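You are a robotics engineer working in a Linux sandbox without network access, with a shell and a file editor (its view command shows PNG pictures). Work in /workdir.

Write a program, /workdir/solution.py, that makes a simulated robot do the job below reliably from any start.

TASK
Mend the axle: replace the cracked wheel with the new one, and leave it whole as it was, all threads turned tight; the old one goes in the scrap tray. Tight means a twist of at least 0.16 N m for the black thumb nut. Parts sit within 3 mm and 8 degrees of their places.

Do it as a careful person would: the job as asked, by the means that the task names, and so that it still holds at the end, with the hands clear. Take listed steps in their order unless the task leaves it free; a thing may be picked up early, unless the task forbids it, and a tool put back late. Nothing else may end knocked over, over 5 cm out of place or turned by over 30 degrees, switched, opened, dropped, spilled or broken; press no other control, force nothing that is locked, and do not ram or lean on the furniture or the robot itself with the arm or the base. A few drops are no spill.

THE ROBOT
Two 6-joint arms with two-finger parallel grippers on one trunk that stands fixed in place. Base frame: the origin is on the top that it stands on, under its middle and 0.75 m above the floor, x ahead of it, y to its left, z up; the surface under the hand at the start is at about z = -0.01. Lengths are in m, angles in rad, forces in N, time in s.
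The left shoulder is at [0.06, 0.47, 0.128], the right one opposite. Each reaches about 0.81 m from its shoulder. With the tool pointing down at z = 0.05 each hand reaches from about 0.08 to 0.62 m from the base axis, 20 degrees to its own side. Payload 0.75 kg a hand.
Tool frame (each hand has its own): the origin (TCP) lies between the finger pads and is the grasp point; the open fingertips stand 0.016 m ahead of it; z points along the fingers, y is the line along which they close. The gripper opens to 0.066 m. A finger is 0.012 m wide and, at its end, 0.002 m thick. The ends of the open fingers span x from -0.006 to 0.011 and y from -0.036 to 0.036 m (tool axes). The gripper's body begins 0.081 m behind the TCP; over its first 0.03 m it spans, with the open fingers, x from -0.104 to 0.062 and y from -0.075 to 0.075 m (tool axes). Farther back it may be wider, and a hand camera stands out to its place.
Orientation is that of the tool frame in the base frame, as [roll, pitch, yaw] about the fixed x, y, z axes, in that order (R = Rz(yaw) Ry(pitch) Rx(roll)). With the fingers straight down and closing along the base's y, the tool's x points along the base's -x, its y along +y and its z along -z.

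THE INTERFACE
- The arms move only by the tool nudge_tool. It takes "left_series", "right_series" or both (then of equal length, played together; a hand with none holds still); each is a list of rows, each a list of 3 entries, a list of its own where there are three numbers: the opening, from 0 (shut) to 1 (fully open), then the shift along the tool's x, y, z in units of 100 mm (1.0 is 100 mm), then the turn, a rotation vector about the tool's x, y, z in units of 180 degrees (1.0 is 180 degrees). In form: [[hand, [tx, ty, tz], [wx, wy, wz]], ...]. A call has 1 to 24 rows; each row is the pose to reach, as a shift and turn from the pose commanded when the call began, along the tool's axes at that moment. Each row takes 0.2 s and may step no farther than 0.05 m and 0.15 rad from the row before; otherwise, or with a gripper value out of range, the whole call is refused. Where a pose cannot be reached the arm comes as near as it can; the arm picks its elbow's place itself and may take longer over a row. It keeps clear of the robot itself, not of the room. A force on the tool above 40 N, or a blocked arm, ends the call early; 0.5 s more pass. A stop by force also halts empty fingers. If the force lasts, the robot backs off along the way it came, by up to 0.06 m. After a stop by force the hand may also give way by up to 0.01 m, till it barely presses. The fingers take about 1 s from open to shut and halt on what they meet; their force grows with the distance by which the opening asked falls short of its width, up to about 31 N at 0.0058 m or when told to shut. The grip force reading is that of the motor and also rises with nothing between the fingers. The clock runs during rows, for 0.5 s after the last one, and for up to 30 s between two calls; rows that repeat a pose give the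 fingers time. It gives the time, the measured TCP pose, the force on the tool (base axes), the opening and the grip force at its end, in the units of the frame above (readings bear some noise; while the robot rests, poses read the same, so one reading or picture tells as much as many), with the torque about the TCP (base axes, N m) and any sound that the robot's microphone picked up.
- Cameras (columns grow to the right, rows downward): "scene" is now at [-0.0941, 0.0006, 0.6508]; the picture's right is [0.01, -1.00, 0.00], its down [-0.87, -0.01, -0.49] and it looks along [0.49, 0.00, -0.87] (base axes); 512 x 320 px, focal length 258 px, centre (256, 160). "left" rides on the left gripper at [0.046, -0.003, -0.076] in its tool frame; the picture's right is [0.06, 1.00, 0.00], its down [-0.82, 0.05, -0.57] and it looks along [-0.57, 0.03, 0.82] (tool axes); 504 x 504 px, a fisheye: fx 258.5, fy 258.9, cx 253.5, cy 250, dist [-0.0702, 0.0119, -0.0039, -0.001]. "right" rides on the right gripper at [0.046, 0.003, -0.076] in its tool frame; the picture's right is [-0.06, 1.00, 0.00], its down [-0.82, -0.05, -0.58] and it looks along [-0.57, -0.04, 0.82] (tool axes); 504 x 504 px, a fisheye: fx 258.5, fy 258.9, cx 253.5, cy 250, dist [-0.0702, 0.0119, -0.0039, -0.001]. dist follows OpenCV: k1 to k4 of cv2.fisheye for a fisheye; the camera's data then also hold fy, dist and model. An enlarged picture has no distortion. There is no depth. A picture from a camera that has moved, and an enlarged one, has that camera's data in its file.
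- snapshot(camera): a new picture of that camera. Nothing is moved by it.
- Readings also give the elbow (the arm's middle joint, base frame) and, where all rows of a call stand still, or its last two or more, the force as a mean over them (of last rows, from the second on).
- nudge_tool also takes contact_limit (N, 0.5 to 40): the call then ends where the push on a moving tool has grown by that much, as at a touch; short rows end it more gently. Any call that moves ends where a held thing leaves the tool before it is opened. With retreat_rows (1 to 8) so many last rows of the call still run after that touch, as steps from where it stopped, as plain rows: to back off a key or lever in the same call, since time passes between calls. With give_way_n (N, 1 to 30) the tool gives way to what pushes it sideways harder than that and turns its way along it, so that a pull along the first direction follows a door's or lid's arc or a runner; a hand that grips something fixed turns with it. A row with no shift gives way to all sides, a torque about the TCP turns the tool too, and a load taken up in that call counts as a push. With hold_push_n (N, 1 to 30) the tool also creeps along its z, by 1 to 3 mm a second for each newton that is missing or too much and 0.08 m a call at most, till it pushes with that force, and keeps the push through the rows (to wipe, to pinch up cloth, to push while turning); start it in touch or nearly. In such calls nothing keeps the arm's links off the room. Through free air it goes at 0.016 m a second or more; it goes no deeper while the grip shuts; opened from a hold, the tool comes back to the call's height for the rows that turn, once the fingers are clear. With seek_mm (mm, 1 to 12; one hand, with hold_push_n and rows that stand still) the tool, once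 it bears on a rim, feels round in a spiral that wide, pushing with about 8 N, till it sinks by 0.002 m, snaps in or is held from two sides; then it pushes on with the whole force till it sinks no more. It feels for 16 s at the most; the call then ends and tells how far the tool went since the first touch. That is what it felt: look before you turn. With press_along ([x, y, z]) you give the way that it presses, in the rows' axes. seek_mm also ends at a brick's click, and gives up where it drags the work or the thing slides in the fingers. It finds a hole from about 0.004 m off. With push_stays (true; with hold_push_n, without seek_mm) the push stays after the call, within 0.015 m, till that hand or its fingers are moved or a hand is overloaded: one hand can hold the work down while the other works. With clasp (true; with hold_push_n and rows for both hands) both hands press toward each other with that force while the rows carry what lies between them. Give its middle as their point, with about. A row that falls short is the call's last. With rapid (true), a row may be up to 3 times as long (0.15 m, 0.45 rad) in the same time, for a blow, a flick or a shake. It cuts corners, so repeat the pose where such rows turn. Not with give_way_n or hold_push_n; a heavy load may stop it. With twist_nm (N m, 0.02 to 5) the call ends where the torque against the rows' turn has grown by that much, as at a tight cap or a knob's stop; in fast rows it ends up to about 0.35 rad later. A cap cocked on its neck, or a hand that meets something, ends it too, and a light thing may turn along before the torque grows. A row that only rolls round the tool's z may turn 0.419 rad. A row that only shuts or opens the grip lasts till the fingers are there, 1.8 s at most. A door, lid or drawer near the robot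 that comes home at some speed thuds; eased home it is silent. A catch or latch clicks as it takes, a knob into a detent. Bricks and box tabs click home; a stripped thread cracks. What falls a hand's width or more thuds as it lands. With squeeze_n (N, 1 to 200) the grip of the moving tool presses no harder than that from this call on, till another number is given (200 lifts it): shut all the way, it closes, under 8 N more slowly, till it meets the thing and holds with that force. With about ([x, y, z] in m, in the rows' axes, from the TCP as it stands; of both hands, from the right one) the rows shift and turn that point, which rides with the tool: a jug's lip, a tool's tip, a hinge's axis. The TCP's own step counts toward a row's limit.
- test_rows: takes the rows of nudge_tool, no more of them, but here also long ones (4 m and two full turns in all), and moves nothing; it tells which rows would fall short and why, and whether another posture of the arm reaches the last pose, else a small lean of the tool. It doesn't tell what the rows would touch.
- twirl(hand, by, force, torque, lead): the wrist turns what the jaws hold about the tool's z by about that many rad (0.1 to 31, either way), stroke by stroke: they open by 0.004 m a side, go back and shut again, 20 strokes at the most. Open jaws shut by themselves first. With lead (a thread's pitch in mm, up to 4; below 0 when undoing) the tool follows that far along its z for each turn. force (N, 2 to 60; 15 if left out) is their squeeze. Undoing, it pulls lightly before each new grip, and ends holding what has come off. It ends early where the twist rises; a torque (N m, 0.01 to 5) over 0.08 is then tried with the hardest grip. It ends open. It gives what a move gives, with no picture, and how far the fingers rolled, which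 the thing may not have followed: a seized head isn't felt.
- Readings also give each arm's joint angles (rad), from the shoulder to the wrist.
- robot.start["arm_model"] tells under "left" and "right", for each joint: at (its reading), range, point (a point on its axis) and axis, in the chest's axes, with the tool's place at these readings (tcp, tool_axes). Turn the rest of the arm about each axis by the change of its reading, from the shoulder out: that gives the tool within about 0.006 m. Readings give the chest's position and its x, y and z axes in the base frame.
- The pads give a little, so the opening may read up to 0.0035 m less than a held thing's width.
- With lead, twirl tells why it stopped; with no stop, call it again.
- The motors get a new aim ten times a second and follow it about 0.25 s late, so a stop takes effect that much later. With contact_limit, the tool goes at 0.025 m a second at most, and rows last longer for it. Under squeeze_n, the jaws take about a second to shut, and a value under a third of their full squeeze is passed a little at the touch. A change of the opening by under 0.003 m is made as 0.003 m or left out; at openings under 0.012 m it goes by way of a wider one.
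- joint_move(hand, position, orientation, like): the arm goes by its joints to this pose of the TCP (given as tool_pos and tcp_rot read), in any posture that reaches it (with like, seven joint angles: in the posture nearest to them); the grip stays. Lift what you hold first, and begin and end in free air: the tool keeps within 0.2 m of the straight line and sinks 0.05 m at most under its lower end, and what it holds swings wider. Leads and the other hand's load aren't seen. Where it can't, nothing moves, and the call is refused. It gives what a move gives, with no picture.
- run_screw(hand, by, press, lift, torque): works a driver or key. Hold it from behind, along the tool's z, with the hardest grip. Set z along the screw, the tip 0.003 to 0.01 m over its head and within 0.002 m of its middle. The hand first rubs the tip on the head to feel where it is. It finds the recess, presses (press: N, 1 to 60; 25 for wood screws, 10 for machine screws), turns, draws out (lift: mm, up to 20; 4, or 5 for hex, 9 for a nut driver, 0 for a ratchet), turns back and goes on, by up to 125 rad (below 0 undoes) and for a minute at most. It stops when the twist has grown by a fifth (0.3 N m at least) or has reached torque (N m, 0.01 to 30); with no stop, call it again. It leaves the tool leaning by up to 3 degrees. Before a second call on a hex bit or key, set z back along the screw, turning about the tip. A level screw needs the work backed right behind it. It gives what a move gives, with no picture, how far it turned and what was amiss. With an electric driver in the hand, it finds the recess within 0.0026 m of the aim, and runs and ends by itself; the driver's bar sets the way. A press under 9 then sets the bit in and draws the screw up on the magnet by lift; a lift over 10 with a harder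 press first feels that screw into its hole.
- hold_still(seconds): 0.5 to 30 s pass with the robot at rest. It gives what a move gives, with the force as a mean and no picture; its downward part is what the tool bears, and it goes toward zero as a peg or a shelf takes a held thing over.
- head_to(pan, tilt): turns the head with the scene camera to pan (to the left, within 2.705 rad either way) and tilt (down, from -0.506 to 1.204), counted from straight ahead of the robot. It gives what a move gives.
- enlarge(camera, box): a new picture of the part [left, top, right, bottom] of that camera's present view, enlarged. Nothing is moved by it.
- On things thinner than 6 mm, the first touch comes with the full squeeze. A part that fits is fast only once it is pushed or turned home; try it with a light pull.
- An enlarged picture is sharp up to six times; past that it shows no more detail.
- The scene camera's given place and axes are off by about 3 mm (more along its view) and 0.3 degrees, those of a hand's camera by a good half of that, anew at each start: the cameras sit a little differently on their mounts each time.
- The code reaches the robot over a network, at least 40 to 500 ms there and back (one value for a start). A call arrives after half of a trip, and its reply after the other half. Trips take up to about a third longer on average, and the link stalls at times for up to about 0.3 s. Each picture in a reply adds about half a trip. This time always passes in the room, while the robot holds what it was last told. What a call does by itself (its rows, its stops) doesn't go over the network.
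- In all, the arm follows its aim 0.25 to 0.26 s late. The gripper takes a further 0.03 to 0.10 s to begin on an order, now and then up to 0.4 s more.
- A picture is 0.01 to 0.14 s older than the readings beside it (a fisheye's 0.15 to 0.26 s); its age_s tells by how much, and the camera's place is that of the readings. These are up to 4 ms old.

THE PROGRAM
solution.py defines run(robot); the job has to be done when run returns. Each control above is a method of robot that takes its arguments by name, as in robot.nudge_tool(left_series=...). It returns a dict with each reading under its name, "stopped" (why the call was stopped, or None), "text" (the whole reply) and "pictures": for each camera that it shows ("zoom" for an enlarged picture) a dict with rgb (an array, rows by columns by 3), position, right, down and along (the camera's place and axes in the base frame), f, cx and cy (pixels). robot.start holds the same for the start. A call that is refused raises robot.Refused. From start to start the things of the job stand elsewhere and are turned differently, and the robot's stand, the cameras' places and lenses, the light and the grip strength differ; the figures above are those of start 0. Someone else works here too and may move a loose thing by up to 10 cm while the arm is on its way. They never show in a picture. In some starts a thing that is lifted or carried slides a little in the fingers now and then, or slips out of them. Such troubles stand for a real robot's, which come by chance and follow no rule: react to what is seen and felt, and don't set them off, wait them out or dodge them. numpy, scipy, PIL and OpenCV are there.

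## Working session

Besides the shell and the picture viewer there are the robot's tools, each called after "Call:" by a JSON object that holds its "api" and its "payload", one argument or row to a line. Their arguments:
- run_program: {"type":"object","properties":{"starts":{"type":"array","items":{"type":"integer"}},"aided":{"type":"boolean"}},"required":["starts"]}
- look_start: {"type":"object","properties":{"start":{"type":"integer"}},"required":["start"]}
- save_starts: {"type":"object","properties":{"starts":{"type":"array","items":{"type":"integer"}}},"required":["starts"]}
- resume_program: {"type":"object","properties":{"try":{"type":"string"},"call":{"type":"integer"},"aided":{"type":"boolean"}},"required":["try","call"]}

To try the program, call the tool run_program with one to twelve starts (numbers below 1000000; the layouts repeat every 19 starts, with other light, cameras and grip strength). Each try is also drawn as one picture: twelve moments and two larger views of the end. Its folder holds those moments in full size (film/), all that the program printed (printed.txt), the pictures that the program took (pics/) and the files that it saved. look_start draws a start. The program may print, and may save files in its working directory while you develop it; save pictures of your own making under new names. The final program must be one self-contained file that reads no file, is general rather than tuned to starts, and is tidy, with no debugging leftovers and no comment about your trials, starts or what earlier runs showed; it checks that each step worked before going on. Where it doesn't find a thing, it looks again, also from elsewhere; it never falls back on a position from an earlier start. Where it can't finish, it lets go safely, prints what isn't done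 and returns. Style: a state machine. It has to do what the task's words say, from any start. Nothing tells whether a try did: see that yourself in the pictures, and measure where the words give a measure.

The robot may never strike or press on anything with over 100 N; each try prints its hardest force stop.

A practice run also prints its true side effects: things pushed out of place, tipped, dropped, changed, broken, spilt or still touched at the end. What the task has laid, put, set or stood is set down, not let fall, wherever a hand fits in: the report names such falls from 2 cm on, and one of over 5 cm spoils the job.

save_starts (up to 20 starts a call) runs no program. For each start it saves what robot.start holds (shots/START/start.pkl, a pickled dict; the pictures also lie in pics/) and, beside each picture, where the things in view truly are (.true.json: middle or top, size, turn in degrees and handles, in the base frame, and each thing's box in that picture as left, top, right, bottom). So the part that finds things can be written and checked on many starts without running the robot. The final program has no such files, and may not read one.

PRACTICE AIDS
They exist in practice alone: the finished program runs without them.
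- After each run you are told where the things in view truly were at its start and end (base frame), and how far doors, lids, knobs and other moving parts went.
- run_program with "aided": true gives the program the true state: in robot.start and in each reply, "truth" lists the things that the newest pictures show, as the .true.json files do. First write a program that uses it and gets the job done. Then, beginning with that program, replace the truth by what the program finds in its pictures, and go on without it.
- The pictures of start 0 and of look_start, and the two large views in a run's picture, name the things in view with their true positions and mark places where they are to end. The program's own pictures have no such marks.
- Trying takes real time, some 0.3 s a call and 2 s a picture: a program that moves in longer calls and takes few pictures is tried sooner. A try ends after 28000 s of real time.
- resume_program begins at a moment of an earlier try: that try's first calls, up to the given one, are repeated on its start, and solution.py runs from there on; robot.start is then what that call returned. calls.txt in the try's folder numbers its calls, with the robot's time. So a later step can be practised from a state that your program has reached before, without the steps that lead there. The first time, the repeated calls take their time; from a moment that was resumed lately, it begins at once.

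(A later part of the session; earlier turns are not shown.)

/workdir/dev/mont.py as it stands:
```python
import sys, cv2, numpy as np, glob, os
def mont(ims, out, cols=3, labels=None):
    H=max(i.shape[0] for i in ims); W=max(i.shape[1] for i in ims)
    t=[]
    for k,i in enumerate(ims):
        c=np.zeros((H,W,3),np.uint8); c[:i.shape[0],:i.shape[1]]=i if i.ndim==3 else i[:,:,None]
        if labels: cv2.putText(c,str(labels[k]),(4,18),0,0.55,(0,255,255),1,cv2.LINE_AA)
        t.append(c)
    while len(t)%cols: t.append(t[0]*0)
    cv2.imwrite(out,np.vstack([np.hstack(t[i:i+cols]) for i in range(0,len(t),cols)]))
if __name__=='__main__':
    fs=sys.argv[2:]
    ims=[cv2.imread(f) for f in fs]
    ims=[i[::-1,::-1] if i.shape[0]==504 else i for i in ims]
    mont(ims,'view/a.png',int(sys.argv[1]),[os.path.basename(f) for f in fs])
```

```bash
cd /workdir && cat dev/hooks.py && cat dev/ana.py && cat dev/pv.py
```

```text
# ---- dev hooks
import pickle, traceback
np.set_printoptions(precision=2, suppress=True, linewidth=200)
class Spy:
    def __init__(s, robot):
        s._r = robot; s.start = robot.start; s.Refused = robot.Refused; s.n = 0; s.log = []; s.views = []; s.truth = {}; s.last = robot.start; s.tag = ''
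        s._truth(robot.start)
    def _truth(s, rep):
        s.now = {th['name']: th for th in rep.get('truth') or [] if 'centre' in th}
        s.truth.update(s.now)
    def __getattr__(s, name):
        def call(**kw):
            rep = getattr(s._r, name)(**kw); s.n += 1; s._truth(rep)
            if 'clock' in rep: s.last = rep
            s.log.append((s.n, name, kw, {k: v for k, v in rep.items() if k != 'pictures'}))
            extra = [l for l in rep['text'].split('\n') if not l.startswith(('clock', 'left_', 'right_', 'chest', 'head pan', 'left joints allow', 'right joints allow', 'taken', 'hardest press', 'stops so far')) and 'times; it has' not in l]
            if extra or rep['stopped']: print(f'  <{s.n} {name}>', rep['stopped'] or '', ' | '.join(extra))
            return rep
        return call
    def save(s):
        pickle.dump(dict(log=s.log, views=s.views, start=s.start), open('log.pkl', 'wb'))
_view_of = Arm.view_of
def view_of(self, picture):
    v = _view_of(self, picture); r = self.robot
    r.views.append(dict(n=r.n, tag=r.tag, side=self.side, pic=picture, pos=v.position, axes=v.axes, angles=self.angles, errors=self.errors.copy(), pose=self.pose, width=self.width, truth=dict(r.now)))
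    return v
Arm.view_of = view_of
def show(arm, tag='', target=None):
    r = arm.robot; p, R = arm.pose
    print(f"[{r.n}] {tag} t={r.last['clock']} p={p*1e3}" + (f" miss={(p-target)*1e3}" if target is not None else '') + f" F={arm.force} M={arm.moment} w={arm.width*1e3:.1f} gf={r.last[arm.side+'_finger_force']}")
def tr(robot, name):
    t = robot.now.get(name)
    print('    truth', name, t and (t['centre'], t['yaw'], t['tilt']))
import base64, zlib
def calib_all(robot, arms):
    for a in arms.values():
        p = np.array([0.27, 0.40 * a.sign, 0.26]); a.move(p, a.facing(p))
    axle = np.array(robot.truth['cracked wheel']['centre']) - [0, 0, 0.021]
    records = []
    for a in sorted(arms.values(), key=lambda a: -flat_distance(axle, a.chain.shoulder)):
        u = a.outward(axle); v = np.cross(UP, u)
        for du, dv, dz, lean, yaw in [(-0.06, 0, 0.16, 0.2, 0), (-0.06, 0, 0.135, 0, 1.5), (-0.06, 0, 0.135, 0, -1.5), (-0.12, 0, 0.13, 0, 0), (-0.12, 0, 0.09, 0.35, 0), (-0.04, 0, 0.135, 0, 0), (0, 0, 0.135, 0.3, 0)]:
            p = axle + u * du + v * dv + UP * dz
            a.move(p, a.facing(axle, lean, yaw)); robot.tag = 'calib'
            view = a.look_at(axle + 0.04 * UP, 0.075); s = find_stack(view, axle[2] - 0.06)
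            print(a.side, (s.base + 0.06 * s.axis - axle - 0.06 * UP) * 1e3, np.degrees(s.axis[:2]), round(s.quality, 2), view.focal[0])
            if s.quality > 0.5:
                records.append((a, a.angles, view.axes @ (s.base + 0.06 * s.axis - view.position), view.axes @ s.axis))
                axle = calibrate(records) - 0.06 * UP
        print(axle * 1e3, np.degrees(a.errors[:9]), a.errors[9:12] * 1e3, np.degrees(a.errors[12:]))
        p = np.array([0.27, 0.40 * a.sign, 0.26]); a.move(p, a.facing(p))
    return axle
def checkpoint(name, robot, arms, **kw):
    st = {h: {k: v for k, v in a.__dict__.items() if k not in ('robot', 'chain', 'lens')} for h, a in arms.items()}
    lens = {h: {k: v for k, v in a.lens.items() if k != 'rgb'} for h, a in arms.items()}
    d = dict(arms=st, chains={h: a.chain.__dict__ for h, a in arms.items()}, lens=lens, kw=kw, n=robot.n, truth=robot.truth)
    open(f'ck_{name}.py', 'w').write(f'\nCK = {base64.b64encode(zlib.compress(pickle.dumps(d)))!r}\n'); print('CHECKPOINT', name, 'call', robot.n)
def restore(robot):
    d = pickle.loads(zlib.decompress(base64.b64decode(CK))); arms = {}
    for h in d['arms']:
        a = arms[h] = Arm.__new__(Arm); a.__dict__.update(d['arms'][h]); a.robot = robot
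        a.chain = Chain.__new__(Chain); a.chain.__dict__.update(d['chains'][h]); a.lens = dict(d['lens'][h], rgb=np.zeros((504, 504, 3)))
    robot.n = d['n']; robot.truth = {**d['truth'], **robot.truth}
    return arms, d['kw']
def verbose(on=True):
    def correct(self, miss, **kw):
        r = _correct(self, miss, **kw); show(self, f'   c {miss*1e3}'); return r
    Arm.correct = correct if on else _correct
_correct = Arm.correct
import sys; sys.path.insert(0,'/workdir/dev')
import pickle, glob, numpy as np, cv2
from mont import mont
src=''.join(open(f).read() for f in sorted(glob.glob('/workdir/src/*.py')))
exec(compile(src,'core','exec'))
np.set_printoptions(precision=2, suppress=True, linewidth=200)
def load(run): return pickle.load(open(sorted(glob.glob(f'/workdir/runs/{run}/log.pkl'))[-1],'rb'))
def up(p): return np.ascontiguousarray((p['rgb'] if isinstance(p,dict) else p)[::-1,::-1,::-1]).astype(np.uint8)
def mkview(v): return View(v['pic'],v['pos'],v['axes'])
def draw(view, items, scale=1, rgb=None):
    im = cv2.resize(np.clip(view.image if rgb is None else rgb,0,255).astype(np.uint8), None, fx=scale, fy=scale, interpolation=cv2.INTER_CUBIC)
    c,_=cv2.findContours(cv2.resize((view.clear<0.5).astype(np.uint8),None,fx=scale,fy=scale),cv2.RETR_LIST,cv2.CHAIN_APPROX_SIMPLE); cv2.drawContours(im,c,-1,(255,0,255),1)
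    for shape, base, axis in items:
        P,T,F = outline(view, shape, base, axis, 7)
        for u in (view.project(P) + .5) * scale - .5:
            if np.abs(u).max() < 5000: cv2.circle(im, tuple(np.round(u * 16).astype(int)), 8, (0, 255, 0), -1, cv2.LINE_AA, 4)
    return up(im)
def rd(rep,h): return np.array(rep[h+'_tool_pos']), Rotation.from_euler('xyz',rep[h+'_tcp_rot']).as_matrix()
COL=[(0,0,220),(0,160,0),(220,0,0),(0,160,220),(200,0,200),(100,100,100)]
def plot(series,W=1500,H=240,grid=None,title=''):
    S=np.array(series,float); lo,hi=np.nanmin(S),np.nanmax(S); im=np.full((H,W,3),255,np.uint8)
    Y=lambda y:H-5-(y-lo)/(hi-lo+1e-9)*(H-10)
    if grid:
        for g in np.arange(np.ceil(lo/grid),hi/grid)*grid:
            cv2.line(im,(0,int(Y(g))),(W,int(Y(g))),(0,0,0) if abs(g)<1e-9 else (220,220,220)); cv2.putText(im,'%g'%g,(W-30,int(Y(g))),0,0.35,(0,0,0))
    for s,c in zip(S,COL):
        pts=np.c_[np.arange(len(s))*(W-35)/len(s)+3,Y(s)].astype(np.int32); cv2.polylines(im,[pts],False,c,1,cv2.LINE_AA)
        for q in pts: cv2.circle(im,tuple(int(x) for x in q),1,c,-1)
    cv2.putText(im,title,(5,12),0,0.45,(0,0,0)); im[-1]=0
    return im
def mkview(v):
    p,R=v['pose']; cam=Camera(v['pic'],R.T@(v['pos']-p),v['axes']@R)
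    return View(v['pic'],v['pos'],v['axes'],clear_of_hand(cam,v['pic']['rgb'].shape[:2],v['width']))
def ringmap(view,base,axis,rs,hs,part=None):
    x=unit((view.position-base)-axis*((view.position-base)@axis)); F=np.array([x,np.cross(axis,x),axis])
    a=np.linspace(-np.pi,np.pi,120,endpoint=False) if part is None else np.linspace(-part,part,60)
    out=np.zeros((len(hs),len(rs)))
    for i,h in enumerate(hs):
        P=base+np.stack(np.broadcast_arrays(rs[:,None]*np.cos(a),rs[:,None]*np.sin(a),h),-1)@F*MM
        T=np.broadcast_to(np.c_[-np.sin(a),np.cos(a),0*a]@F,P.shape)
        px,al,ac=outline_pixels(view,P.reshape(-1,3),T.reshape(-1,3)); px=px.reshape(len(rs),-1,2); ac=ac.reshape(px.shape)
        g=np.linalg.norm(sample(view.image,px+.5*ac)-sample(view.image,px-.5*ac),axis=-1); out[i]=(g/(g+8)).mean(1)
    from scipy.ndimage import maximum_filter
    pk=np.argwhere((out==maximum_filter(out,9))); pk=sorted(pk,key=lambda q:-out[tuple(q)])[:7]
    return [(round(float(rs[j]),1),round(float(hs[i]),1),round(float(out[i,j]),2)) for i,j in pk]
import json
def shot(n):
    st=pickle.load(open(f'/workdir/shots/{n}/start.pkl','rb')); T={}
    for c in('scene','left','right'):
        d=json.load(open(f'/workdir/shots/{n}/pics/000_{c}.true.json')); d=d if isinstance(d,list) else d.get('things',d)
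        T.update({t['name']:t for t in d if 'centre' in t})
    class Rb: start=st
    return Rb,T
def topimg(im): return np.ascontiguousarray(np.clip(im,0,255)[::-1,::-1,::-1]).astype(np.uint8)
def gpx(p): c=(np.asarray(p)[:2]-CORNER)/CELL; return int(GRID.shape[1]-1-c[1]),int(GRID.shape[0]-1-c[0])
exec(open('/workdir/dev/ana.py').read())
L=load(sys.argv[1]+'*'); ns=[int(x) for x in sys.argv[2:]]
V=[v for v in L['views'] if (v['n'] in ns if ns else v['tag']!='calib')][:20]
mont([up(v['pic']) for v in V],'/workdir/view/a.png',cols=4 if len(V)<13 else 5,labels=[f"{v['n']} {v['tag']}" for v in V])
```

```bash
cd /workdir && cat dev/e7.py && echo ------- && cat dev/e8.py && echo ------ && cat dev/e9.py && echo ----- && cat dev/e6.py
```

```text
def run(robot):
    robot = Spy(robot)
    try:
        arms = {h: Arm(robot, h) for h in ('left', 'right')}
        axle = calib_all(robot, arms)
        a = min(arms.values(), key=lambda a: flat_distance(axle, a.chain.shoulder))
        R = a.facing(axle); robot.tag = 'work'
        for dz in [0.135, 0.0975]:
            p = axle + dz * UP
            a.settle(p, R); show(a, 'settle', p)
            view = a.look_at(axle + 0.05 * UP, 0.07); s = find_stack(view, axle[2] - 0.06)
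            print(a.side, (s.base + 0.06 * s.axis - axle - 0.06 * UP) * 1e3, np.degrees(s.axis[:2]), round(s.quality, 2), view.focal[0])
            axle = s.base + 0.07 * s.axis - 0.07 * UP
        a.set_opening(0); show(a, 'shut', p)
        a.move(axle + 0.135 * UP, R); show(a, 'pulled'); a.look_at(a.pose[0], 0.02)
        table = axle[2] - 0.06
        spot = np.array([0.13, -0.14, table]); Rs = a.facing(spot)
        a.move(spot + 0.195 * UP, Rs); a.move(spot + 0.04 * UP, Rs); show(a, 'above', spot + 0.04 * UP)
        for h in [0.024, 0.02, 0.016, 0.012, 0.012]:
            a.move(spot + h * UP, Rs); show(a, 'down', spot + h * UP)
        a.look_at(a.pose[0], 0.03); tr(robot, 'blue axle cap')
        a.set_opening(0.04); show(a, 'open', spot); a.move(spot + 0.06 * UP, Rs); a.look_at(spot, 0.03); tr(robot, 'blue axle cap')
        a.set_opening(0.066); a.move(spot + 0.195 * UP, Rs); a.settle(axle + 0.125 * UP, R, 2e-3, 3e-3)
        a.look_at(axle + 0.08 * UP, 0.03)
        p = axle + 0.078 * UP; a.settle(p, R); show(a, 'at nut', p); a.look_at(axle + 0.08 * UP, 0.03)
        a.set_opening(0.042)
        checkpoint('nut', robot, arms, axle=axle)
        for i in range(6):
            rep = a.note(robot.twirl(hand=a.side, by=-6.28, force=20, lead=-1.25)); show(a, 'twirl', p); print(a.angles)
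            a.look_at(axle + 0.08 * UP, 0.03); tr(robot, 'black thumb nut')
    finally:
        robot.save()
-------

def fetch(robot, a, shape, spot, w, gx, clear):
    R = a.facing(spot); a.set_opening(0.066); a.move(spot + 0.17 * UP, R); a.move(spot + 0.055 * UP, R)
    s = fit_near(a.look_at(spot, 0.045), shape, spot, UP, 0.015, tilt_sd=1e-4, shift_sd=[.02, .02, 3e-4]); print('lies', (s.base - spot) * 1e3, round(s.quality, 2))
    held = np.array([gx, 0, 0.016 + clear]); base = np.r_[s.base[:2], spot[2]]
    a.set_opening(w); a.settle(base - R @ held + 0.004 * UP, R, 1e-3, 2e-3); print(a.lower(base - R @ held)); show(a, 'at', base - R @ held); a.set_opening(0)
    P, Q = a.pose; held = Q.T @ (base - P) * [1, 0, 1]; a.move(P + 0.04 * UP, R); P, Q = a.pose
    s = fit_near(a.look_at(P + Q @ held, 0.035), shape, P + Q @ held, -Q[:, 2], 0.004, tilt_sd=0.005, shift_sd=[.02, .02, 3e-4])
    print('held', held * 1e3, Q.T @ (s.base - P) * 1e3, np.degrees(Q.T @ s.axis)[:2], round(s.quality, 2)); a.move(spot + 0.17 * UP, R)
    return Q.T @ (s.base - P)
def run(robot):
    robot = Spy(robot)
    try:
        arms, kw = restore(robot); axle = kw['axle'] + np.array([-0.6, -0.8, -0.8]) * MM; spots = kw['spots']; a = arms['right']; table = axle[2] - 0.06
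        for k in spots: spots[k][2] = table - 0.0005
        spots['nut'][:2] = 0.205, -0.15; a.note(robot.start); robot.n = 362
        R = a.facing(axle); robot.tag = 'w'
        for name, shape, w, gx, h in (('nut', NUT_SHAPE, 0.046, 0.0, 0.061),):
            held = fetch(robot, a, shape, spots[name], w, gx, 0.0015)
            a.move((a.pose[0] + axle) / 2 * FLAT + 0.2 * UP); a.move(axle + 0.125 * UP - R @ held, R)
            for off in [(0, 0)] if name != 'nut' else [(0, 0), (1.5, 0), (0, -1.5), (-2.5, 0), (0, 2.5), (0, 0)]:
                o = np.r_[off, 0] * MM
                a.settle(axle + o + 0.097 * UP - R @ held, R); a.look_at(axle + 0.09 * UP, 0.035)
                ok = a.lower(axle + o + 0.084 * UP - R @ held); P, Q = a.pose; print('OFF', name, off, ok, (P + Q @ held - axle) * 1e3, a.force)
                if not ok:
                    a.play([a.aim] * 2, hold_push_n=3, seek_mm=5, press_along=(Q.T @ -UP).tolist()); P, Q = a.pose; print('  seek', (P + Q @ held - axle) * 1e3, a.force, robot.last['clock'])
            a.lower(axle + (h - 0.004) * UP - R @ held, 0.003); P, Q = a.pose; print('seated', (P + Q @ held - axle) * 1e3, a.force)
            if name != 'nut':
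                a.correct(0.002 * UP); a.set_opening(w); a.move(axle + 0.135 * UP, R)
        a.look_at(axle + 0.08 * UP, 0.035); tr(robot, 'black thumb nut')
        checkpoint('start', robot, arms, axle=axle, spots=spots, held=held)
    finally:
        robot.save()
------

def fetch(robot, a, shape, spot, w, gx, clear):
    R = a.facing(spot); a.set_opening(0.066); a.move(spot + 0.17 * UP, R); a.move(spot + 0.055 * UP, R)
    s = fit_near(a.look_at(spot, 0.045), shape, spot, UP, 0.015, tilt_sd=1e-4, shift_sd=[.02, .02, 3e-4]); print('lies', (s.base - spot) * 1e3, round(s.quality, 2))
    held = np.array([gx, 0, 0.016 + clear]); base = np.r_[s.base[:2], spot[2]]
    a.set_opening(w); a.settle(base - R @ held + 0.004 * UP, R, 1e-3, 2e-3); print(a.lower(base - R @ held)); show(a, 'at', base - R @ held); a.set_opening(0)
    P, Q = a.pose; held = Q.T @ (base - P) * [1, 0, 1]; a.move(P + 0.04 * UP, R); P, Q = a.pose
    s = fit_near(a.look_at(P + Q @ held, 0.035), shape, P + Q @ held, -Q[:, 2], 0.004, tilt_sd=0.005, shift_sd=[.02, .02, 3e-4])
    print('held', held * 1e3, Q.T @ (s.base - P) * 1e3, np.degrees(Q.T @ s.axis)[:2], round(s.quality, 2)); a.move(spot + 0.17 * UP, R)
    return Q.T @ (s.base - P)
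def run(robot):
    robot = Spy(robot)
    try:
        arms, kw = restore(robot); axle = kw['axle']; spots = kw['spots']; a = arms['right']; robot.tag = 'w'; a.note(robot.start); robot.n = 563
        a.set_opening(0.05); a.roll(-a.rolled); R = a.facing(axle); a.move(axle + 0.135 * UP, R)
        held = fetch(robot, a, CAP_SHAPE, spots['cap'], 0.035, 0.003, 0.0015)
        a.move((a.pose[0] + axle) / 2 * FLAT + 0.2 * UP); a.move(axle + 0.125 * UP - R @ held, R)
        def where(): P, Q = a.pose; return (P + Q @ held - axle) * 1e3
        for off in [(0, 0), (1.5, 0), (0, -1.5), (-1.5, 0), (0, 1.5), (-2.5, 0), (0, 2.5), (0, 0)]:
            o = np.r_[off, 0] * MM
            a.settle(axle + o + 0.096 * UP - R @ held, R); w = where()
            ok = a.lower(axle + o + 0.078 * UP - R @ held); print('OFF', off, ok, w, where(), a.force); a.press(-4)
        a.look_at(axle + 0.09 * UP, 0.035); tr(robot, 'blue axle cap')
        for i in range(10):
            a.press(3.5); print('press', where(), a.force, a.moment, np.degrees(a.pose[1][:2, 2]))
        a.look_at(axle + 0.09 * UP, 0.035); tr(robot, 'blue axle cap')
        a.press(-35); print('press', where(), a.force); a.set_opening(0.066); a.move(axle + 0.135 * UP - 0.04 * a.outward(axle), R)
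        s = find_stack(a.look_at(axle + 0.05 * UP, 0.07), axle[2] - 0.06); print((s.base - axle) * 1e3, s.quality); tr(robot, 'blue axle cap')
    finally:
        robot.save()
-----

def run(robot):
    robot = Spy(robot); res = []
    try:
        arms = {h: Arm(robot, h) for h in ('left', 'right')}
        for a in arms.values():
            p = np.array([0.27, 0.40 * a.sign, 0.26]); a.move(p, a.facing(p))
        a = arms['right']; rng = np.random.default_rng(1)
        for k in range(12):
            p = np.array([0.28, -0.05, 0.2]) + rng.uniform(-1, 1, 3) * [0.04, 0.04, 0.01]; R = a.facing(p)
            side = rng.uniform(-1, 1, 3) * [0.04, 0.04, 0]
            for var in 'ABCDE':
                a.move(p + 0.03 * UP + side, R); a.move(p + 0.03 * UP, R); a.move(p + 0.004 * UP, R)
                for it in range(8):
                    here, ax = a.pose
                    res.append((var, k, it, *(here - p), *rotation_vector(ax @ R.T), *a.outward(p)))
                    dq = a.angles_for(p, R, a.angles) - a.angles
                    J = a.chain.unfold(a.angles)[2]; e = p - here
                    if var == 'A': a.move(p, R)
                    if var == 'B': a.play([a.aim + dq * [1.2, 0.8, 0.6, 0.6, 0.6, 1]])
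                    if var == 'C':
                        d = np.linalg.solve(J, np.r_[0, 0, 0.8 * e[2], 0, 0, 0]); d[3:5] += 0.8 * np.linalg.solve(J[:2, 3:5], e[:2])
                        a.play([a.aim + d])
                    if var == 'D': a.play([a.aim + np.linalg.solve(J, np.r_[0.8 * e, 0, 0, 0])])
                    if var == 'E':
                        d = a.aim + np.linalg.solve(J, np.r_[0.7 * e, 0, 0, 0]); a.play([d + [0, 0, 0, 0, 0, 0.012], d])
    finally:
        robot.save(); pickle.dump(res, open('res.pkl', 'wb'))
```

```bash
cd /workdir && cat dev/e3.py && echo ------- && cat dev/e4.py && echo ------ && cat dev/e5.py; cat dev/mont.py; ls runs/020_start13; head -c 3000 runs/014_start13/printed.txt
```

```text
def run(robot):
    d = Dev(robot)
    try:
        T = truth(robot.start)
        c = np.array(T['blue axle cap']['centre']); w = np.array(T['cracked wheel']['centre']); nw = np.array(T['new wheel']['centre'])
        d.goto('left', [0.28, 0.36, 0.28], DOWN)
        for h in ['right', 'left']:
            u = c - SH[h]; u[2] = 0; u /= np.linalg.norm(u); v = np.cross([0, 0, 1], u)
            R0 = lean_R(h, c, 0); p0 = c + [0, 0, 0.045]
            if h == 'left': R0 = lean_R(h, c, 0.3)
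            d.goto(h, p0 + [0, 0, 0.03] - u * 0.03, R0)
            for off in [u, -u, v, -v, np.array([0, 0, 1.]), np.array([0, 0, -0.6])]:
                d.goto(h, p0 + off * 0.015, R0, nmin=3); d.goto(h, p0, R0, nmin=4); d.show(h); d.snap(h); zoom_at(d, h, w + [0, 0, 0.02], 0.08)
            for dw in [u, -u, v, -v, np.array([0, 0, 1.]), np.array([0, 0, -1.])]:
                d.goto(h, p0, rv(dw * 0.1) @ R0, nmin=3); d.goto(h, p0, R0, nmin=4); d.show(h); d.snap(h); zoom_at(d, h, w + [0, 0, 0.02], 0.08)
            for yaw in [-2.2, -1.5, -0.75, 0.75, 1.5, 2.2]:
                d.goto(h, p0 - u * 0.02, lean_R(h, c, 0, yaw)); d.show(h); d.snap(h); zoom_at(d, h, w + [0, 0, 0.02], 0.08)
            d.goto(h, p0, R0)
            for lean, du, dv, dz in [(0.3, 0, 0, 0.0), (0.6, 0, 0, 0), (0.3, -0.04, 0, 0.08), (0, -0.08, 0, 0.08), (0, -0.08, 0.05, 0.0), (0, -0.08, -0.05, 0), (0, -0.14, 0, 0), (0.4, -0.12, 0, -0.05), (0.6, -0.12, 0, -0.105)]:
                d.goto(h, p0 + u * du + v * dv + [0, 0, dz], lean_R(h, c, lean)); d.show(h); d.snap(h); zoom_at(d, h, w + [0, 0, 0.02], 0.085)
            zoom_at(d, h, w + [0, 0, 0.04], 0.045)
            d.rel(h, [0, 0, 0.12])
            if h == 'left':
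                for lean in [0, 0.5]:
                    d.goto(h, nw + [0, 0, 0.07], lean_R(h, nw, lean)); d.snap(h); zoom_at(d, h, nw, 0.085); zoom_at(d, h, nw + [0, 0, 0.02], 0.03)
                d.rel(h, [0, 0, 0.12])
            p = np.array([0.28, 0.36 * np.sign(SH[h][1]), 0.25]); d.goto(h, p, lean_R(h, p, 0))
    finally:
        d.save()
-------
def calib_all(robot, arms):
    for a in arms.values():
        p = np.array([0.27, 0.40 * a.sign, 0.26]); a.move(p, a.facing(p))
    axle = np.array(robot.truth['cracked wheel']['centre']) - [0, 0, 0.021]
    records = []
    for a in sorted(arms.values(), key=lambda a: -flat_distance(axle, a.chain.shoulder)):
        u = a.outward(axle); v = np.cross(UP, u)
        for du, dv, dz, lean, yaw in [(-0.06, 0, 0.16, 0.2, 0), (-0.06, 0, 0.135, 0, 1.5), (-0.06, 0, 0.135, 0, -1.5), (-0.12, 0, 0.13, 0, 0), (-0.12, 0, 0.09, 0.35, 0), (-0.04, 0, 0.135, 0, 0), (0, 0, 0.135, 0.3, 0)]:
            p = axle + u * du + v * dv + UP * dz
            a.move(p, a.facing(axle, lean, yaw)); robot.tag = 'calib'
            view = a.look_at(axle + 0.04 * UP, 0.075); s = find_stack(view, axle[2] - 0.06)
            print(a.side, (s.base + 0.06 * s.axis - axle - 0.06 * UP) * 1e3, np.degrees(s.axis[:2]), round(s.quality, 2), view.focal[0])
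            if s.quality > 0.5:
                records.append((a, a.angles, view.axes @ (s.base + 0.06 * s.axis - view.position), view.axes @ s.axis))
                axle = calibrate(records) - 0.06 * UP
        print(axle * 1e3, np.degrees(a.errors[:9]), a.errors[9:12] * 1e3, np.degrees(a.errors[12:]))
        p = np.array([0.27, 0.40 * a.sign, 0.26]); a.move(p, a.facing(p))
        for w in [0.066, 0.04, 0.02, 0.0]:
            a.set_opening(w); robot.tag = 'fingers'; show(a); a.look(); a.look_at(a.pose[0], 0.04)
        a.set_opening(0.066)
    print('STATE', repr(dict(axle=axle.tolist(), **{h: a.errors.tolist() for h, a in arms.items()})), robot.n)
    return axle

def run(robot):
    robot = Spy(robot)
    try:
        arms = {h: Arm(robot, h) for h in ('left', 'right')}
        axle = calib_all(robot, arms)
        a = min(arms.values(), key=lambda a: flat_distance(axle, a.chain.shoulder))
        R = a.facing(axle)
        for dz in [0.135, 0.115, 0.0965]:
            p = axle + dz * UP
            for i in range(6):
                a.move(p, R); show(a, 'settle', p)
            view = a.look_at(axle + 0.05 * UP, 0.07); s = find_stack(view, axle[2] - 0.06)
            print(a.side, (s.base + 0.06 * s.axis - axle - 0.06 * UP) * 1e3, np.degrees(s.axis[:2]), round(s.quality, 2), view.focal[0])
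        a.set_opening(0); show(a, 'shut', p); robot.tag = 'cap'; a.look_at(p, 0.02); tr(robot, 'blue axle cap')
        for k in range(1, 11):
            q = p + k * 0.003 * UP; a.move(q, R); show(a, 'pull', q)
        a.look_at(q, 0.02); tr(robot, 'blue axle cap'); a.look()
    finally:
        robot.save()
------
def run(robot):
    robot = Spy(robot)
    try:
        arms = {h: Arm(robot, h) for h in ('left', 'right')}
        a = arms['left']; p = np.array([0.27, 0.40 * a.sign, 0.26]); a.move(p, a.facing(p))
        a = arms['right']
        p = np.array([0.28, -0.003, 0.18]); a.move(p, a.facing(p))
        a.LEAD = np.ones(6)
        for wig in (0, 1):
            for j, s in ((4, 1.5e-3), (3, 1.5e-3), (2, 2e-3), (0, 1e-3)):
                for sg in (1, -1):
                    for k in range(16):
                        q = a.aim + np.eye(6)[j] * sg * s
                        a.play([q + np.eye(6)[5] * 0.03] * wig + [q])
    finally:
        robot.save()
import sys, cv2, numpy as np, glob, os
def mont(ims, out, cols=3, labels=None):
    H=max(i.shape[0] for i in ims); W=max(i.shape[1] for i in ims)
    t=[]
    for k,i in enumerate(ims):
        c=np.zeros((H,W,3),np.uint8); c[:i.shape[0],:i.shape[1]]=i if i.ndim==3 else i[:,:,None]
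        if labels: cv2.putText(c,str(labels[k]),(4,18),0,0.55,(0,255,255),1,cv2.LINE_AA)
        t.append(c)
    while len(t)%cols: t.append(t[0]*0)
    cv2.imwrite(out,np.vstack([np.hstack(t[i:i+cols]) for i in range(0,len(t),cols)]))
if __name__=='__main__':
    fs=sys.argv[2:]
    ims=[cv2.imread(f) for f in fs]
    ims=[i[::-1,::-1] if i.shape[0]==504 else i for i in ims]
    mont(ims,'view/a.png',int(sys.argv[1]),[os.path.basename(f) for f in fs])
calls.txt
film
film.png
log.pkl
pics
printed.txt
solution.py
False
[142] down t=235.1 p=[ 140.4  -209.83   13.06] miss=[ 0.4   0.17 13.12] F=[ 0.7 -0.6  8.1] M=[-0.18  0.09  0.1 ] w=30.5 gf=33.2
[143] relieved t=235.9 p=[ 140.4  -209.83   13.06] miss=[ 0.4   0.17 13.12] F=[0.5 1.3 4.3] M=[-0.02  0.02  0.07] w=30.5 gf=33.2
[144] open t=237.3 p=[ 138.56 -211.01   13.08] miss=[-1.44 -1.01 13.14] F=[-1.  -0.2  3.6] M=[-0.11  0.1   0.04] w=44.8 gf=0.6
[162] at spacer t=257.0 p=[271.94   0.01 130.32] miss=[-0.16 -0.12  0.88] F=[-2.6 -6.5 -3.3] M=[0.07 0.05 0.01] w=34.6 gf=0.1
[163] shut t=258.6 p=[272.64  -0.29 130.42] miss=[ 0.54 -0.42  0.98] F=[-1.1 -4.  -0.2] M=[-0.05  0.03  0.01] w=17.5 gf=33.2
[165] lift t=259.8 p=[272.6   -0.17 136.83] miss=[ 0.5  -0.3  -2.61] F=[-1.7 -4.3 -2.7] M=[ 0.08  0.   -0.04] w=17.5 gf=32.8
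[166] lift t=261.0 p=[272.22   0.09 153.11] miss=[ 0.12 -0.04 -1.33] F=[-1.5 -2.5 -3.2] M=[ 0.05  0.05 -0.05] w=17.5 gf=33.4
[167] lift t=262.3 p=[272.51   0.14 170.76] miss=[0.41 0.01 1.32] F=[-1.1 -2.5 -3.4] M=[0.04 0.   0.02] w=17.5 gf=33.2
[168] lift t=263.9 p=[271.13  -1.01 203.7 ] miss=[-0.97 -1.14  4.26] F=[ -3.9 -10.4  -4.2] M=[ 0.01 -0.04  0.02] w=17.5 gf=32.6
False
[179] down t=276.6 p=[  70.   -180.51   15.38] miss=[-0.   -0.51 15.44] F=[-0.9 -0.9  7.4] M=[-0.07  0.15  0.05] w=17.5 gf=32.9
[180] relieved t=277.4 p=[  70.   -180.51   15.38] miss=[-0.   -0.51 15.44] F=[-0.2  0.3  5.9] M=[0.03 0.13 0.01] w=17.5 gf=32.9
[181] open t=278.8 p=[  69.99 -180.81   15.38] miss=[-0.01 -0.81 15.44] F=[-2.1  1.3  0.3] M=[ 0.05 -0.06 -0.08] w=34.6 gf=0.1
[202] at shield t=301.3 p=[272.03  -0.43 117.28] miss=[-0.07 -0.56 -0.66] F=[ 1.   3.8 -1. ] M=[ 0.   -0.08  0.04] w=54.5 gf=0.0
[203] shut t=302.7 p=[270.93  -0.64 117.49] miss=[-1.17 -0.77 -0.45] F=[ 1.2  0.9 -0.3] M=[ 0.11 -0.07  0.02] w=40.2 gf=32.5
[205] lift t=303.9 p=[271.28  -1.44 125.91] miss=[-0.82 -1.57 -2.03] F=[ 0.  -3.  -3.2] M=[ 0.07 -0.03  0.05] w=40.2 gf=32.6
[206] lift t=305.1 p=[271.3   -0.68 141.99] miss=[-0.8  -0.81 -0.95] F=[ 1.2 -0.4 -2.6] M=[0.04 0.05 0.06] w=40.2 gf=33.1
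[207] lift t=306.4 p=[271.41  -0.38 156.45] miss=[-0.69 -0.52 -1.49] F=[ 0.5 -0.5 -3.6] M=[ 0.01 -0.04  0.01] w=40.2 gf=33.8
[208] lift t=308.2 p=[270.76   0.26 198.01] miss=[-1.34  0.13 10.07] F=[ -5.  -11.4  -4.8] M=[ 0.05 -0.07 -0.05] w=40.2 gf=33.1
  <209 nudge_tool> stopped in row 17 (right hand): the arm was blocked (upper arm on something outside); the commanded pose is now the measured one the right upper arm leant on something, up to 42 N | hardest press of base, trunk or arm so far: 42 N | stops so far: 1 | stopped in row 17 (right hand): the arm was blocked (upper arm on something outside); the commanded pose is now the measured one
  <211 nudge_tool>  hardest press of base, trunk or arm so far: 42 N | stops so far: 1
  <212 nudge_tool>  hardest press of base, trunk or arm so far: 42 N | stops so far: 1
  <213 nudge_tool>  hardest press of base, trunk or arm so far: 42 N | stops so far: 1
  <214 nudge_tool>  hardest press of base, trunk or arm so
```

View /workdir/start0/pics/000_scene.png

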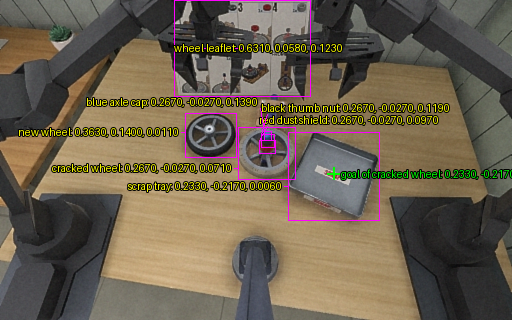

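```bash
cd /workdir && for n in 013 014 015 016 017 019; do echo "=== $n"; awk '/^def run\(robot\)/{p=1} p' runs/${n}_start13/solution.py | cut -c1-260; done
```

```text
=== 013
def run(robot):
    robot = Spy(robot)
    try:
        arms, kw = restore(robot); axle = kw['axle']; a = arms['right']; robot.tag = 'work'
        z = kw['z']
        for i in range(26):
            a.set_opening(0.042); a.roll(2.7 - a.rolled); p = axle + z * UP
            R = turn_between(a.pose[1][:, 2], -UP) @ a.pose[1]
            a.settle(p, R, 1.2e-3, 1.5e-3)
            a.set_opening(0)
            a.roll(-5.4, -1.25e-3 * 5.4 / 6.28); z += 1.25e-3 * 5.4 / 6.28; show(a, f'turned {z:.4f}', axle + z * UP)
            z0 = a.pose[0][2]; a.correct(0.006 * UP); show(a, '   pulled', axle + z * UP)
            if i % 3 == 0: a.look_at(axle + 0.08 * UP, 0.03); tr(robot, 'black thumb nut')
            if a.pose[0][2] - z0 > 0.0025: break
            a.correct(-0.005 * UP)
        a.look_at(axle + 0.08 * UP, 0.03); tr(robot, 'black thumb nut')
        a.move(axle + 0.135 * UP); show(a); a.roll(-a.rolled); a.look_at(axle + 0.10 * UP, 0.04); tr(robot, 'black thumb nut')
        checkpoint('nut3', robot, arms, axle=axle, z=z)
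    finally:
        robot.save()
=== 014
def run(robot):
    robot = Spy(robot)
    try:
        arms, kw = restore(robot); axle = kw['axle']; a = arms['right']; table = axle[2] - 0.06; R = a.facing(axle)
        spots = {'cap': np.array([0.132, -0.141, table])}
        def park(name, xy, w):
            spot = spots[name] = np.r_[xy, table]; Rs = a.facing(spot)
            a.move(spot + 0.195 * UP, Rs); robot.tag = name + ' held'; a.look_at(a.pose[0] - 0.01 * UP, 0.03); a.move(spot + 0.03 * UP, Rs)
            print(a.lower(spot + 0.010 * UP)); show(a, 'down', spot)
            a.correct(0.002 * UP); show(a, 'relieved', spot)
            a.set_opening(w); show(a, 'open', spot); a.move(spot + 0.06 * UP, Rs); a.set_opening(0.066); robot.tag = name + ' lies'; a.look_at(spot, 0.03)
            a.move(spot + 0.195 * UP, Rs); a.settle(axle + 0.125 * UP, R, 2e-3, 3e-3); robot.tag = 'after ' + name; a.look_at(axle + 0.07 * UP, 0.05)
        park('nut', (0.14, -0.21), 0.045)
        for name, h, xy, w in (('spacer', 0.0535, (0.07, -0.18), 0.035), ('shield', 0.042, (0.08, -0.26), 0.055)):
            a.set_opening(w); p = axle + (h + 0.016) * UP - R[:, 0] * 0.003; a.settle(p, R); show(a, 'at ' + name, p)
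            a.set_opening(0); show(a, 'shut', p); robot.tag = name + ' grip'; a.look_at(a.pose[0] - 0.01 * UP, 0.03)
            for k in (0.01, 0.025, 0.04, 0.07):
                a.move(p + k * UP, R, speed=0.03); show(a, 'lift', p + k * UP)
            park(name, xy, w)
        checkpoint('wheel', robot, arms, axle=axle, spots=spots)
        R = a.facing(axle, 0.3); grip = np.array([0.005, 0, 0.0155]); a.set_opening(0.048)
        a.settle(axle + 0.11 * UP - R @ grip, R, 2e-3, 3e-3); robot.tag = 'wheel'; a.look_at(axle + 0.04 * UP, 0.07)
        p = axle + 0.027 * UP - R @ grip; a.settle(p, R); show(a, 'at wheel', p); a.set_opening(0); show(a, 'shut', p); a.look()
        for k in (0.01, 0.025, 0.04, 0.06, 0.08, 0.1, 0.12):
            a.move(p + k * UP, R, speed=0.03); show(a, 'lift', p + k * UP)
            if k > 0.09: a.look(); a.look_at(axle + 0.09 * UP, 0.04); tr(robot, 'cracked wheel')
        checkpoint('wheel2', robot, arms, axle=axle, spots=spots)
    finally:
        robot.save()
=== 015
def run(robot):
    robot = Spy(robot)
    try:
        arms, kw = restore(robot); axle = kw['axle']; a = arms['right']; table = axle[2] - 0.06
        R = a.facing(axle, 0.3); held = np.array([0.005, 0, 0.0155]) - R.T @ UP * 0.027; robot.tag = 'w'
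        for off in [(0, 0), (2, 0), (0, 2), (-2, 0), (0, -2), (3.5, 0), (0, 3.5), (-3.5, 0), (0, -3.5)]:
            P, Q = a.pose; s = fit_shape(a.look(), WHEEL_SHAPE, P + Q @ held, UP, (12, 9, 6, 4, 3, 2, 2)); held, hax = Q.T @ (s.base - P), Q.T @ s.axis
            print('held', held * 1e3, np.degrees(hax), round(s.quality, 2))
            R = turn_between(R @ hax, UP) @ R; o = np.r_[off, 0] * MM
            a.settle(axle + o + 0.099 * UP - R @ held, R)
            view = a.look_at(axle + 0.05 * UP, 0.05); s = fit_near(view, AXLE_SHAPE, axle, UP, 0.006, tilt_sd=1e-4, shift_sd=[.01, .01, 1e-5]); print('axle', (s.base - axle) * 1e3, round(s.quality, 2))
            ok = a.lower(axle + o + 0.08 * UP - R @ held); P, Q = a.pose; print('OFF', off, ok, (P + Q @ held - axle) * 1e3, a.force)
            if not ok:
                a.play([a.aim] * 3, hold_push_n=5, seek_mm=6, press_along=(Q.T @ -UP).tolist()); P, Q = a.pose; print('  seek', (P + Q @ held - axle) * 1e3, a.force, robot.last['clock'])
            a.move(axle + 0.105 * UP - R @ held, R)
    finally:
        robot.save()
=== 016
def run(robot):
    robot = Spy(robot)
    try:
        arms, kw = restore(robot); axle = kw['axle'] + np.array([-0.6, -0.8, -0.8]) * MM; spots = kw['spots']; a = arms['right']; table = axle[2] - 0.06
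        for k in spots: spots[k][2] = table - 0.0005
        R = a.facing(axle); robot.tag = 'w'
        for name, shape, w, gx, h in (('shield', SHIELD_SHAPE, 0.056, 0.003, 0.042), ('spacer', SPACER_SHAPE, 0.035, 0.003, 0.051), ('nut', NUT_SHAPE, 0.046, 0.0, 0.061)):
            held = fetch(robot, a, shape, spots[name], w, gx, 0.0015)
            a.move((a.pose[0] + axle) / 2 * FLAT + 0.2 * UP); a.move(axle + 0.125 * UP - R @ held, R)
            for off in [(0, 0)] if name != 'nut' else [(0, 0), (1.5, 0), (0, -1.5), (-2.5, 0), (0, 2.5), (0, 0)]:
                o = np.r_[off, 0] * MM
                a.settle(axle + o + 0.097 * UP - R @ held, R); a.look_at(axle + 0.09 * UP, 0.035)
                ok = a.lower(axle + o + 0.084 * UP - R @ held); P, Q = a.pose; print('OFF', name, off, ok, (P + Q @ held - axle) * 1e3, a.force)
                if not ok:
                    a.play([a.aim] * 2, hold_push_n=3, seek_mm=5, press_along=(Q.T @ -UP).tolist()); P, Q = a.pose; print('  seek', (P + Q @ held - axle) * 1e3, a.force, robot.last['clock'])
            a.lower(axle + (h - 0.004) * UP - R @ held, 0.003); P, Q = a.pose; print('seated', (P + Q @ held - axle) * 1e3, a.force)
            if name != 'nut':
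                a.correct(0.002 * UP); a.set_opening(w); a.move(axle + 0.135 * UP, R)
        a.look_at(axle + 0.08 * UP, 0.035); tr(robot, 'black thumb nut')
        checkpoint('start', robot, arms, axle=axle, spots=spots, held=held)
    finally:
        robot.save()
=== 017
def run(robot):
    robot = Spy(robot)
    try:
        arms, kw = restore(robot); axle = kw['axle'] + np.array([-0.6, -0.8, -0.8]) * MM; spots = kw['spots']; a = arms['right']; table = axle[2] - 0.06
        for k in spots: spots[k][2] = table - 0.0005
        spots['nut'][:2] = 0.205, -0.15; a.note(robot.start); robot.n = 362
        R = a.facing(axle); robot.tag = 'w'
        for name, shape, w, gx, h in (('nut', NUT_SHAPE, 0.046, 0.0, 0.061),):
            held = fetch(robot, a, shape, spots[name], w, gx, 0.0015)
            a.move((a.pose[0] + axle) / 2 * FLAT + 0.2 * UP); a.move(axle + 0.125 * UP - R @ held, R)
            for off in [(0, 0)] if name != 'nut' else [(0, 0), (1.5, 0), (0, -1.5), (-2.5, 0), (0, 2.5), (0, 0)]:
                o = np.r_[off, 0] * MM
                a.settle(axle + o + 0.097 * UP - R @ held, R); a.look_at(axle + 0.09 * UP, 0.035)
                ok = a.lower(axle + o + 0.084 * UP - R @ held); P, Q = a.pose; print('OFF', name, off, ok, (P + Q @ held - axle) * 1e3, a.force)
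                if not ok:
                    a.play([a.aim] * 2, hold_push_n=3, seek_mm=5, press_along=(Q.T @ -UP).tolist()); P, Q = a.pose; print('  seek', (P + Q @ held - axle) * 1e3, a.force, robot.last['clock'])
            a.lower(axle + (h - 0.004) * UP - R @ held, 0.003); P, Q = a.pose; print('seated', (P + Q @ held - axle) * 1e3, a.force)
            if name != 'nut':
                a.correct(0.002 * UP); a.set_opening(w); a.move(axle + 0.135 * UP, R)
        a.look_at(axle + 0.08 * UP, 0.035); tr(robot, 'black thumb nut')
        checkpoint('start', robot, arms, axle=axle, spots=spots, held=held)
    finally:
        robot.save()
=== 019
def run(robot):
    robot = Spy(robot)
    try:
        arms, kw = restore(robot); axle = kw['axle']; spots = kw['spots']; a = arms['right']; robot.tag = 'w'
        a.set_opening(0, squeeze_n=200); a.roll(-0.2); r0 = a.rolled
        for i in range(26):
            a.roll(0.03); print(f'{0.03*(i+1):.2f} {a.rolled - r0:.3f}', a.moment, (a.pose[0] - axle) * 1e3, a.width)
        a.look_at(axle + 0.08 * UP, 0.035); tr(robot, 'black thumb nut')
    finally:
        robot.save()
```

```bash
cd /workdir && cut -c1-200 runs/019_start13/printed.txt | head -70; echo; cut -c1-200 runs/020_start13/printed.txt | head -50
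```

```text
0.03 0.010 [-0.17 -0.07  0.14] [-0.08 -0.03 80.18] 0.0308
0.06 0.041 [-0.15  0.02  0.13] [-0.09  0.07 80.17] 0.0308
0.09 0.071 [-0.15  0.04  0.17] [-0.08  0.07 80.17] 0.0308
0.12 0.101 [-0.1  -0.04  0.15] [-0.08  0.07 80.17] 0.0308
0.15 0.130 [-0.1   0.01  0.13] [-0.18  0.06 80.16] 0.0308
0.18 0.158 [-0.07  0.01  0.18] [-0.18  0.07 80.18] 0.0308
0.21 0.186 [-0.01  0.07  0.23] [-0.18  0.07 80.17] 0.0308
0.24 0.214 [0.01 0.06 0.22] [-0.18  0.17 80.17] 0.0308
0.27 0.251 [0.06 0.09 0.3 ] [-0.18  0.17 80.17] 0.0308
0.30 0.276 [0.22 0.11 0.29] [-0.18  0.17 80.17] 0.0308
0.33 0.304 [0.11 0.17 0.31] [-0.18  0.17 80.17] 0.0308
0.36 0.338 [0.18 0.08 0.34] [-0.18  0.17 80.16] 0.0308
0.39 0.364 [0.13 0.09 0.32] [-0.28  0.17 80.17] 0.0308
0.42 0.389 [0.12 0.09 0.35] [-0.28  0.17 80.17] 0.0308
0.45 0.426 [0.15 0.09 0.37] [-0.28  0.17 80.17] 0.0308
0.48 0.452 [0.12 0.07 0.4 ] [-0.28  0.27 80.17] 0.0308
0.51 0.484 [0.13 0.05 0.4 ] [-0.28  0.27 80.17] 0.0308
0.54 0.516 [0.15 0.06 0.37] [-0.28  0.27 80.17] 0.0308
0.57 0.546 [0.13 0.1  0.39] [-0.28  0.27 80.17] 0.0308
0.60 0.574 [-0.01  0.05  0.44] [-0.18  0.37 80.17] 0.0308
0.63 0.604 [-0.03  0.06  0.43] [ 0.02  0.37 80.16] 0.0308
0.66 0.637 [-0.07  0.07  0.34] [ 0.52  0.56 80.36] 0.0308
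0.69 0.656 [ 0.03 -0.09  0.29] [ 0.32  0.56 80.37] 0.0305
0.72 0.694 [ 0.05 -0.1   0.26] [ 0.12  0.47 80.37] 0.0305
0.75 0.729 [0.02 0.05 0.29] [ 0.42  0.46 80.36] 0.0302
0.78 0.754 [ 0.01 -0.12  0.33] [ 0.22  0.46 80.37] 0.03
    truth black thumb nut ([0.28, -0.003, 0.122], 17.0, 0)

lies [ 0.1  -0.78 -0.63] 0.8
True
[575] at t=735.9 p=[ 133.15 -138.9    16.37] miss=[ 0.41 -0.05  0.23] F=[-1.2  1.4  1.3] M=[-0.05  0.04 -0.05] w=35.1 gf=0.1
held [ 3.38  0.   16.62] [ 2.97 -0.05 17.02] [ 0.08 -0.01] 0.87
OFF (0, 0) False [ 0.95  2.8  99.3 ] [-0.23 -0.28 84.4 ] [3.3 7.8 7.8]
OFF (1.5, 0) False [ 0.92 -0.26 97.38] [ 0.52  0.2  84.41] [1.1 6.2 9.4]
OFF (0, -1.5) False [-0.11 -0.78 96.05] [-0.17 -0.65 84.57] [ 5.  11.3  5.4]
OFF (-1.5, 0) False [-1.22  0.03 96.43] [-0.4  -0.02 84.45] [4.1 4.4 5.2]
OFF (0, 1.5) False [-0.37  1.82 95.37] [ 0.08  0.44 84.48] [ 2.   2.3 10.4]
OFF (-2.5, 0) False [-1.98 -0.1  95.62] [-1.01 -0.47 91.81] [5.7 9.5 5.9]
OFF (0, 2.5) False [-0.53  2.38 96.26] [ 0.26  0.97 91.75] [ 0.8 -0.5  8.5]
OFF (0, 0) False [ 0.28 -0.03 96.28] [ 0.32  0.05 84.43] [3.  6.4 8.7]
    truth blue axle cap ([0.28, -0.003, 0.143], -93.0, 2)
press [-0.09 -0.5  84.44] [-1.  -2.2  2.2] [ 0.04  0.01 -0.02] [-0.15 -0.91]
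press [ 0.01 -0.29 84.25] [ 0.3 -0.4  7.3] [ 0.1  -0.01  0.03] [-0.15 -0.91]
press [ 0.01 -0.39 84.14] [-0.2 -1.1  9.6] [ 0.06 -0.06 -0.02] [-0.15 -0.91]
  <724 nudge_tool>  heard: snap
press [ 0.03  0.06 83.22] [ 0.8  2.4 13.5] [0.11 0.06 0.  ] [-0.09 -0.76]
press [ 0.03 -0.04 83.22] [ 1.5  6.  18.7] [-0.09  0.04 -0.03] [-0.09 -0.76]
press [-0.07 -0.14 83.12] [ 1.7  6.4 21.8] [-0.12  0.05 -0.03] [-0.09 -0.76]
press [-0.1  -0.12 83.02] [ 0.6  1.  21.2] [ 0.04 -0.04 -0.05] [-0.19 -0.71]
press [-0.1  -0.12 83.02] [ 2.2  6.  28.1] [-0.13  0.11  0.  ] [-0.19 -0.71]
press [-0.1  -0.12 82.82] [ 2.   5.8 29. ] [-0.13  0.07  0.02] [-0.19 -0.71]
press [ 0.04 -0.22 82.22] [ 2.1  5.7 29.2] [-0.11  0.09  0.  ] [-0.09 -0.75]
    truth blue axle cap ([0.28, -0.003, 0.142], -92.0, 0)
press [-0.11 -0.45 82.5 ] [1.6 4.  3.7]
[ 0.2  -0.34 -0.  ] 0.7298957884781004
    truth blue axle cap ([0.28, -0.003, 0.142], -92.0, 0)
```

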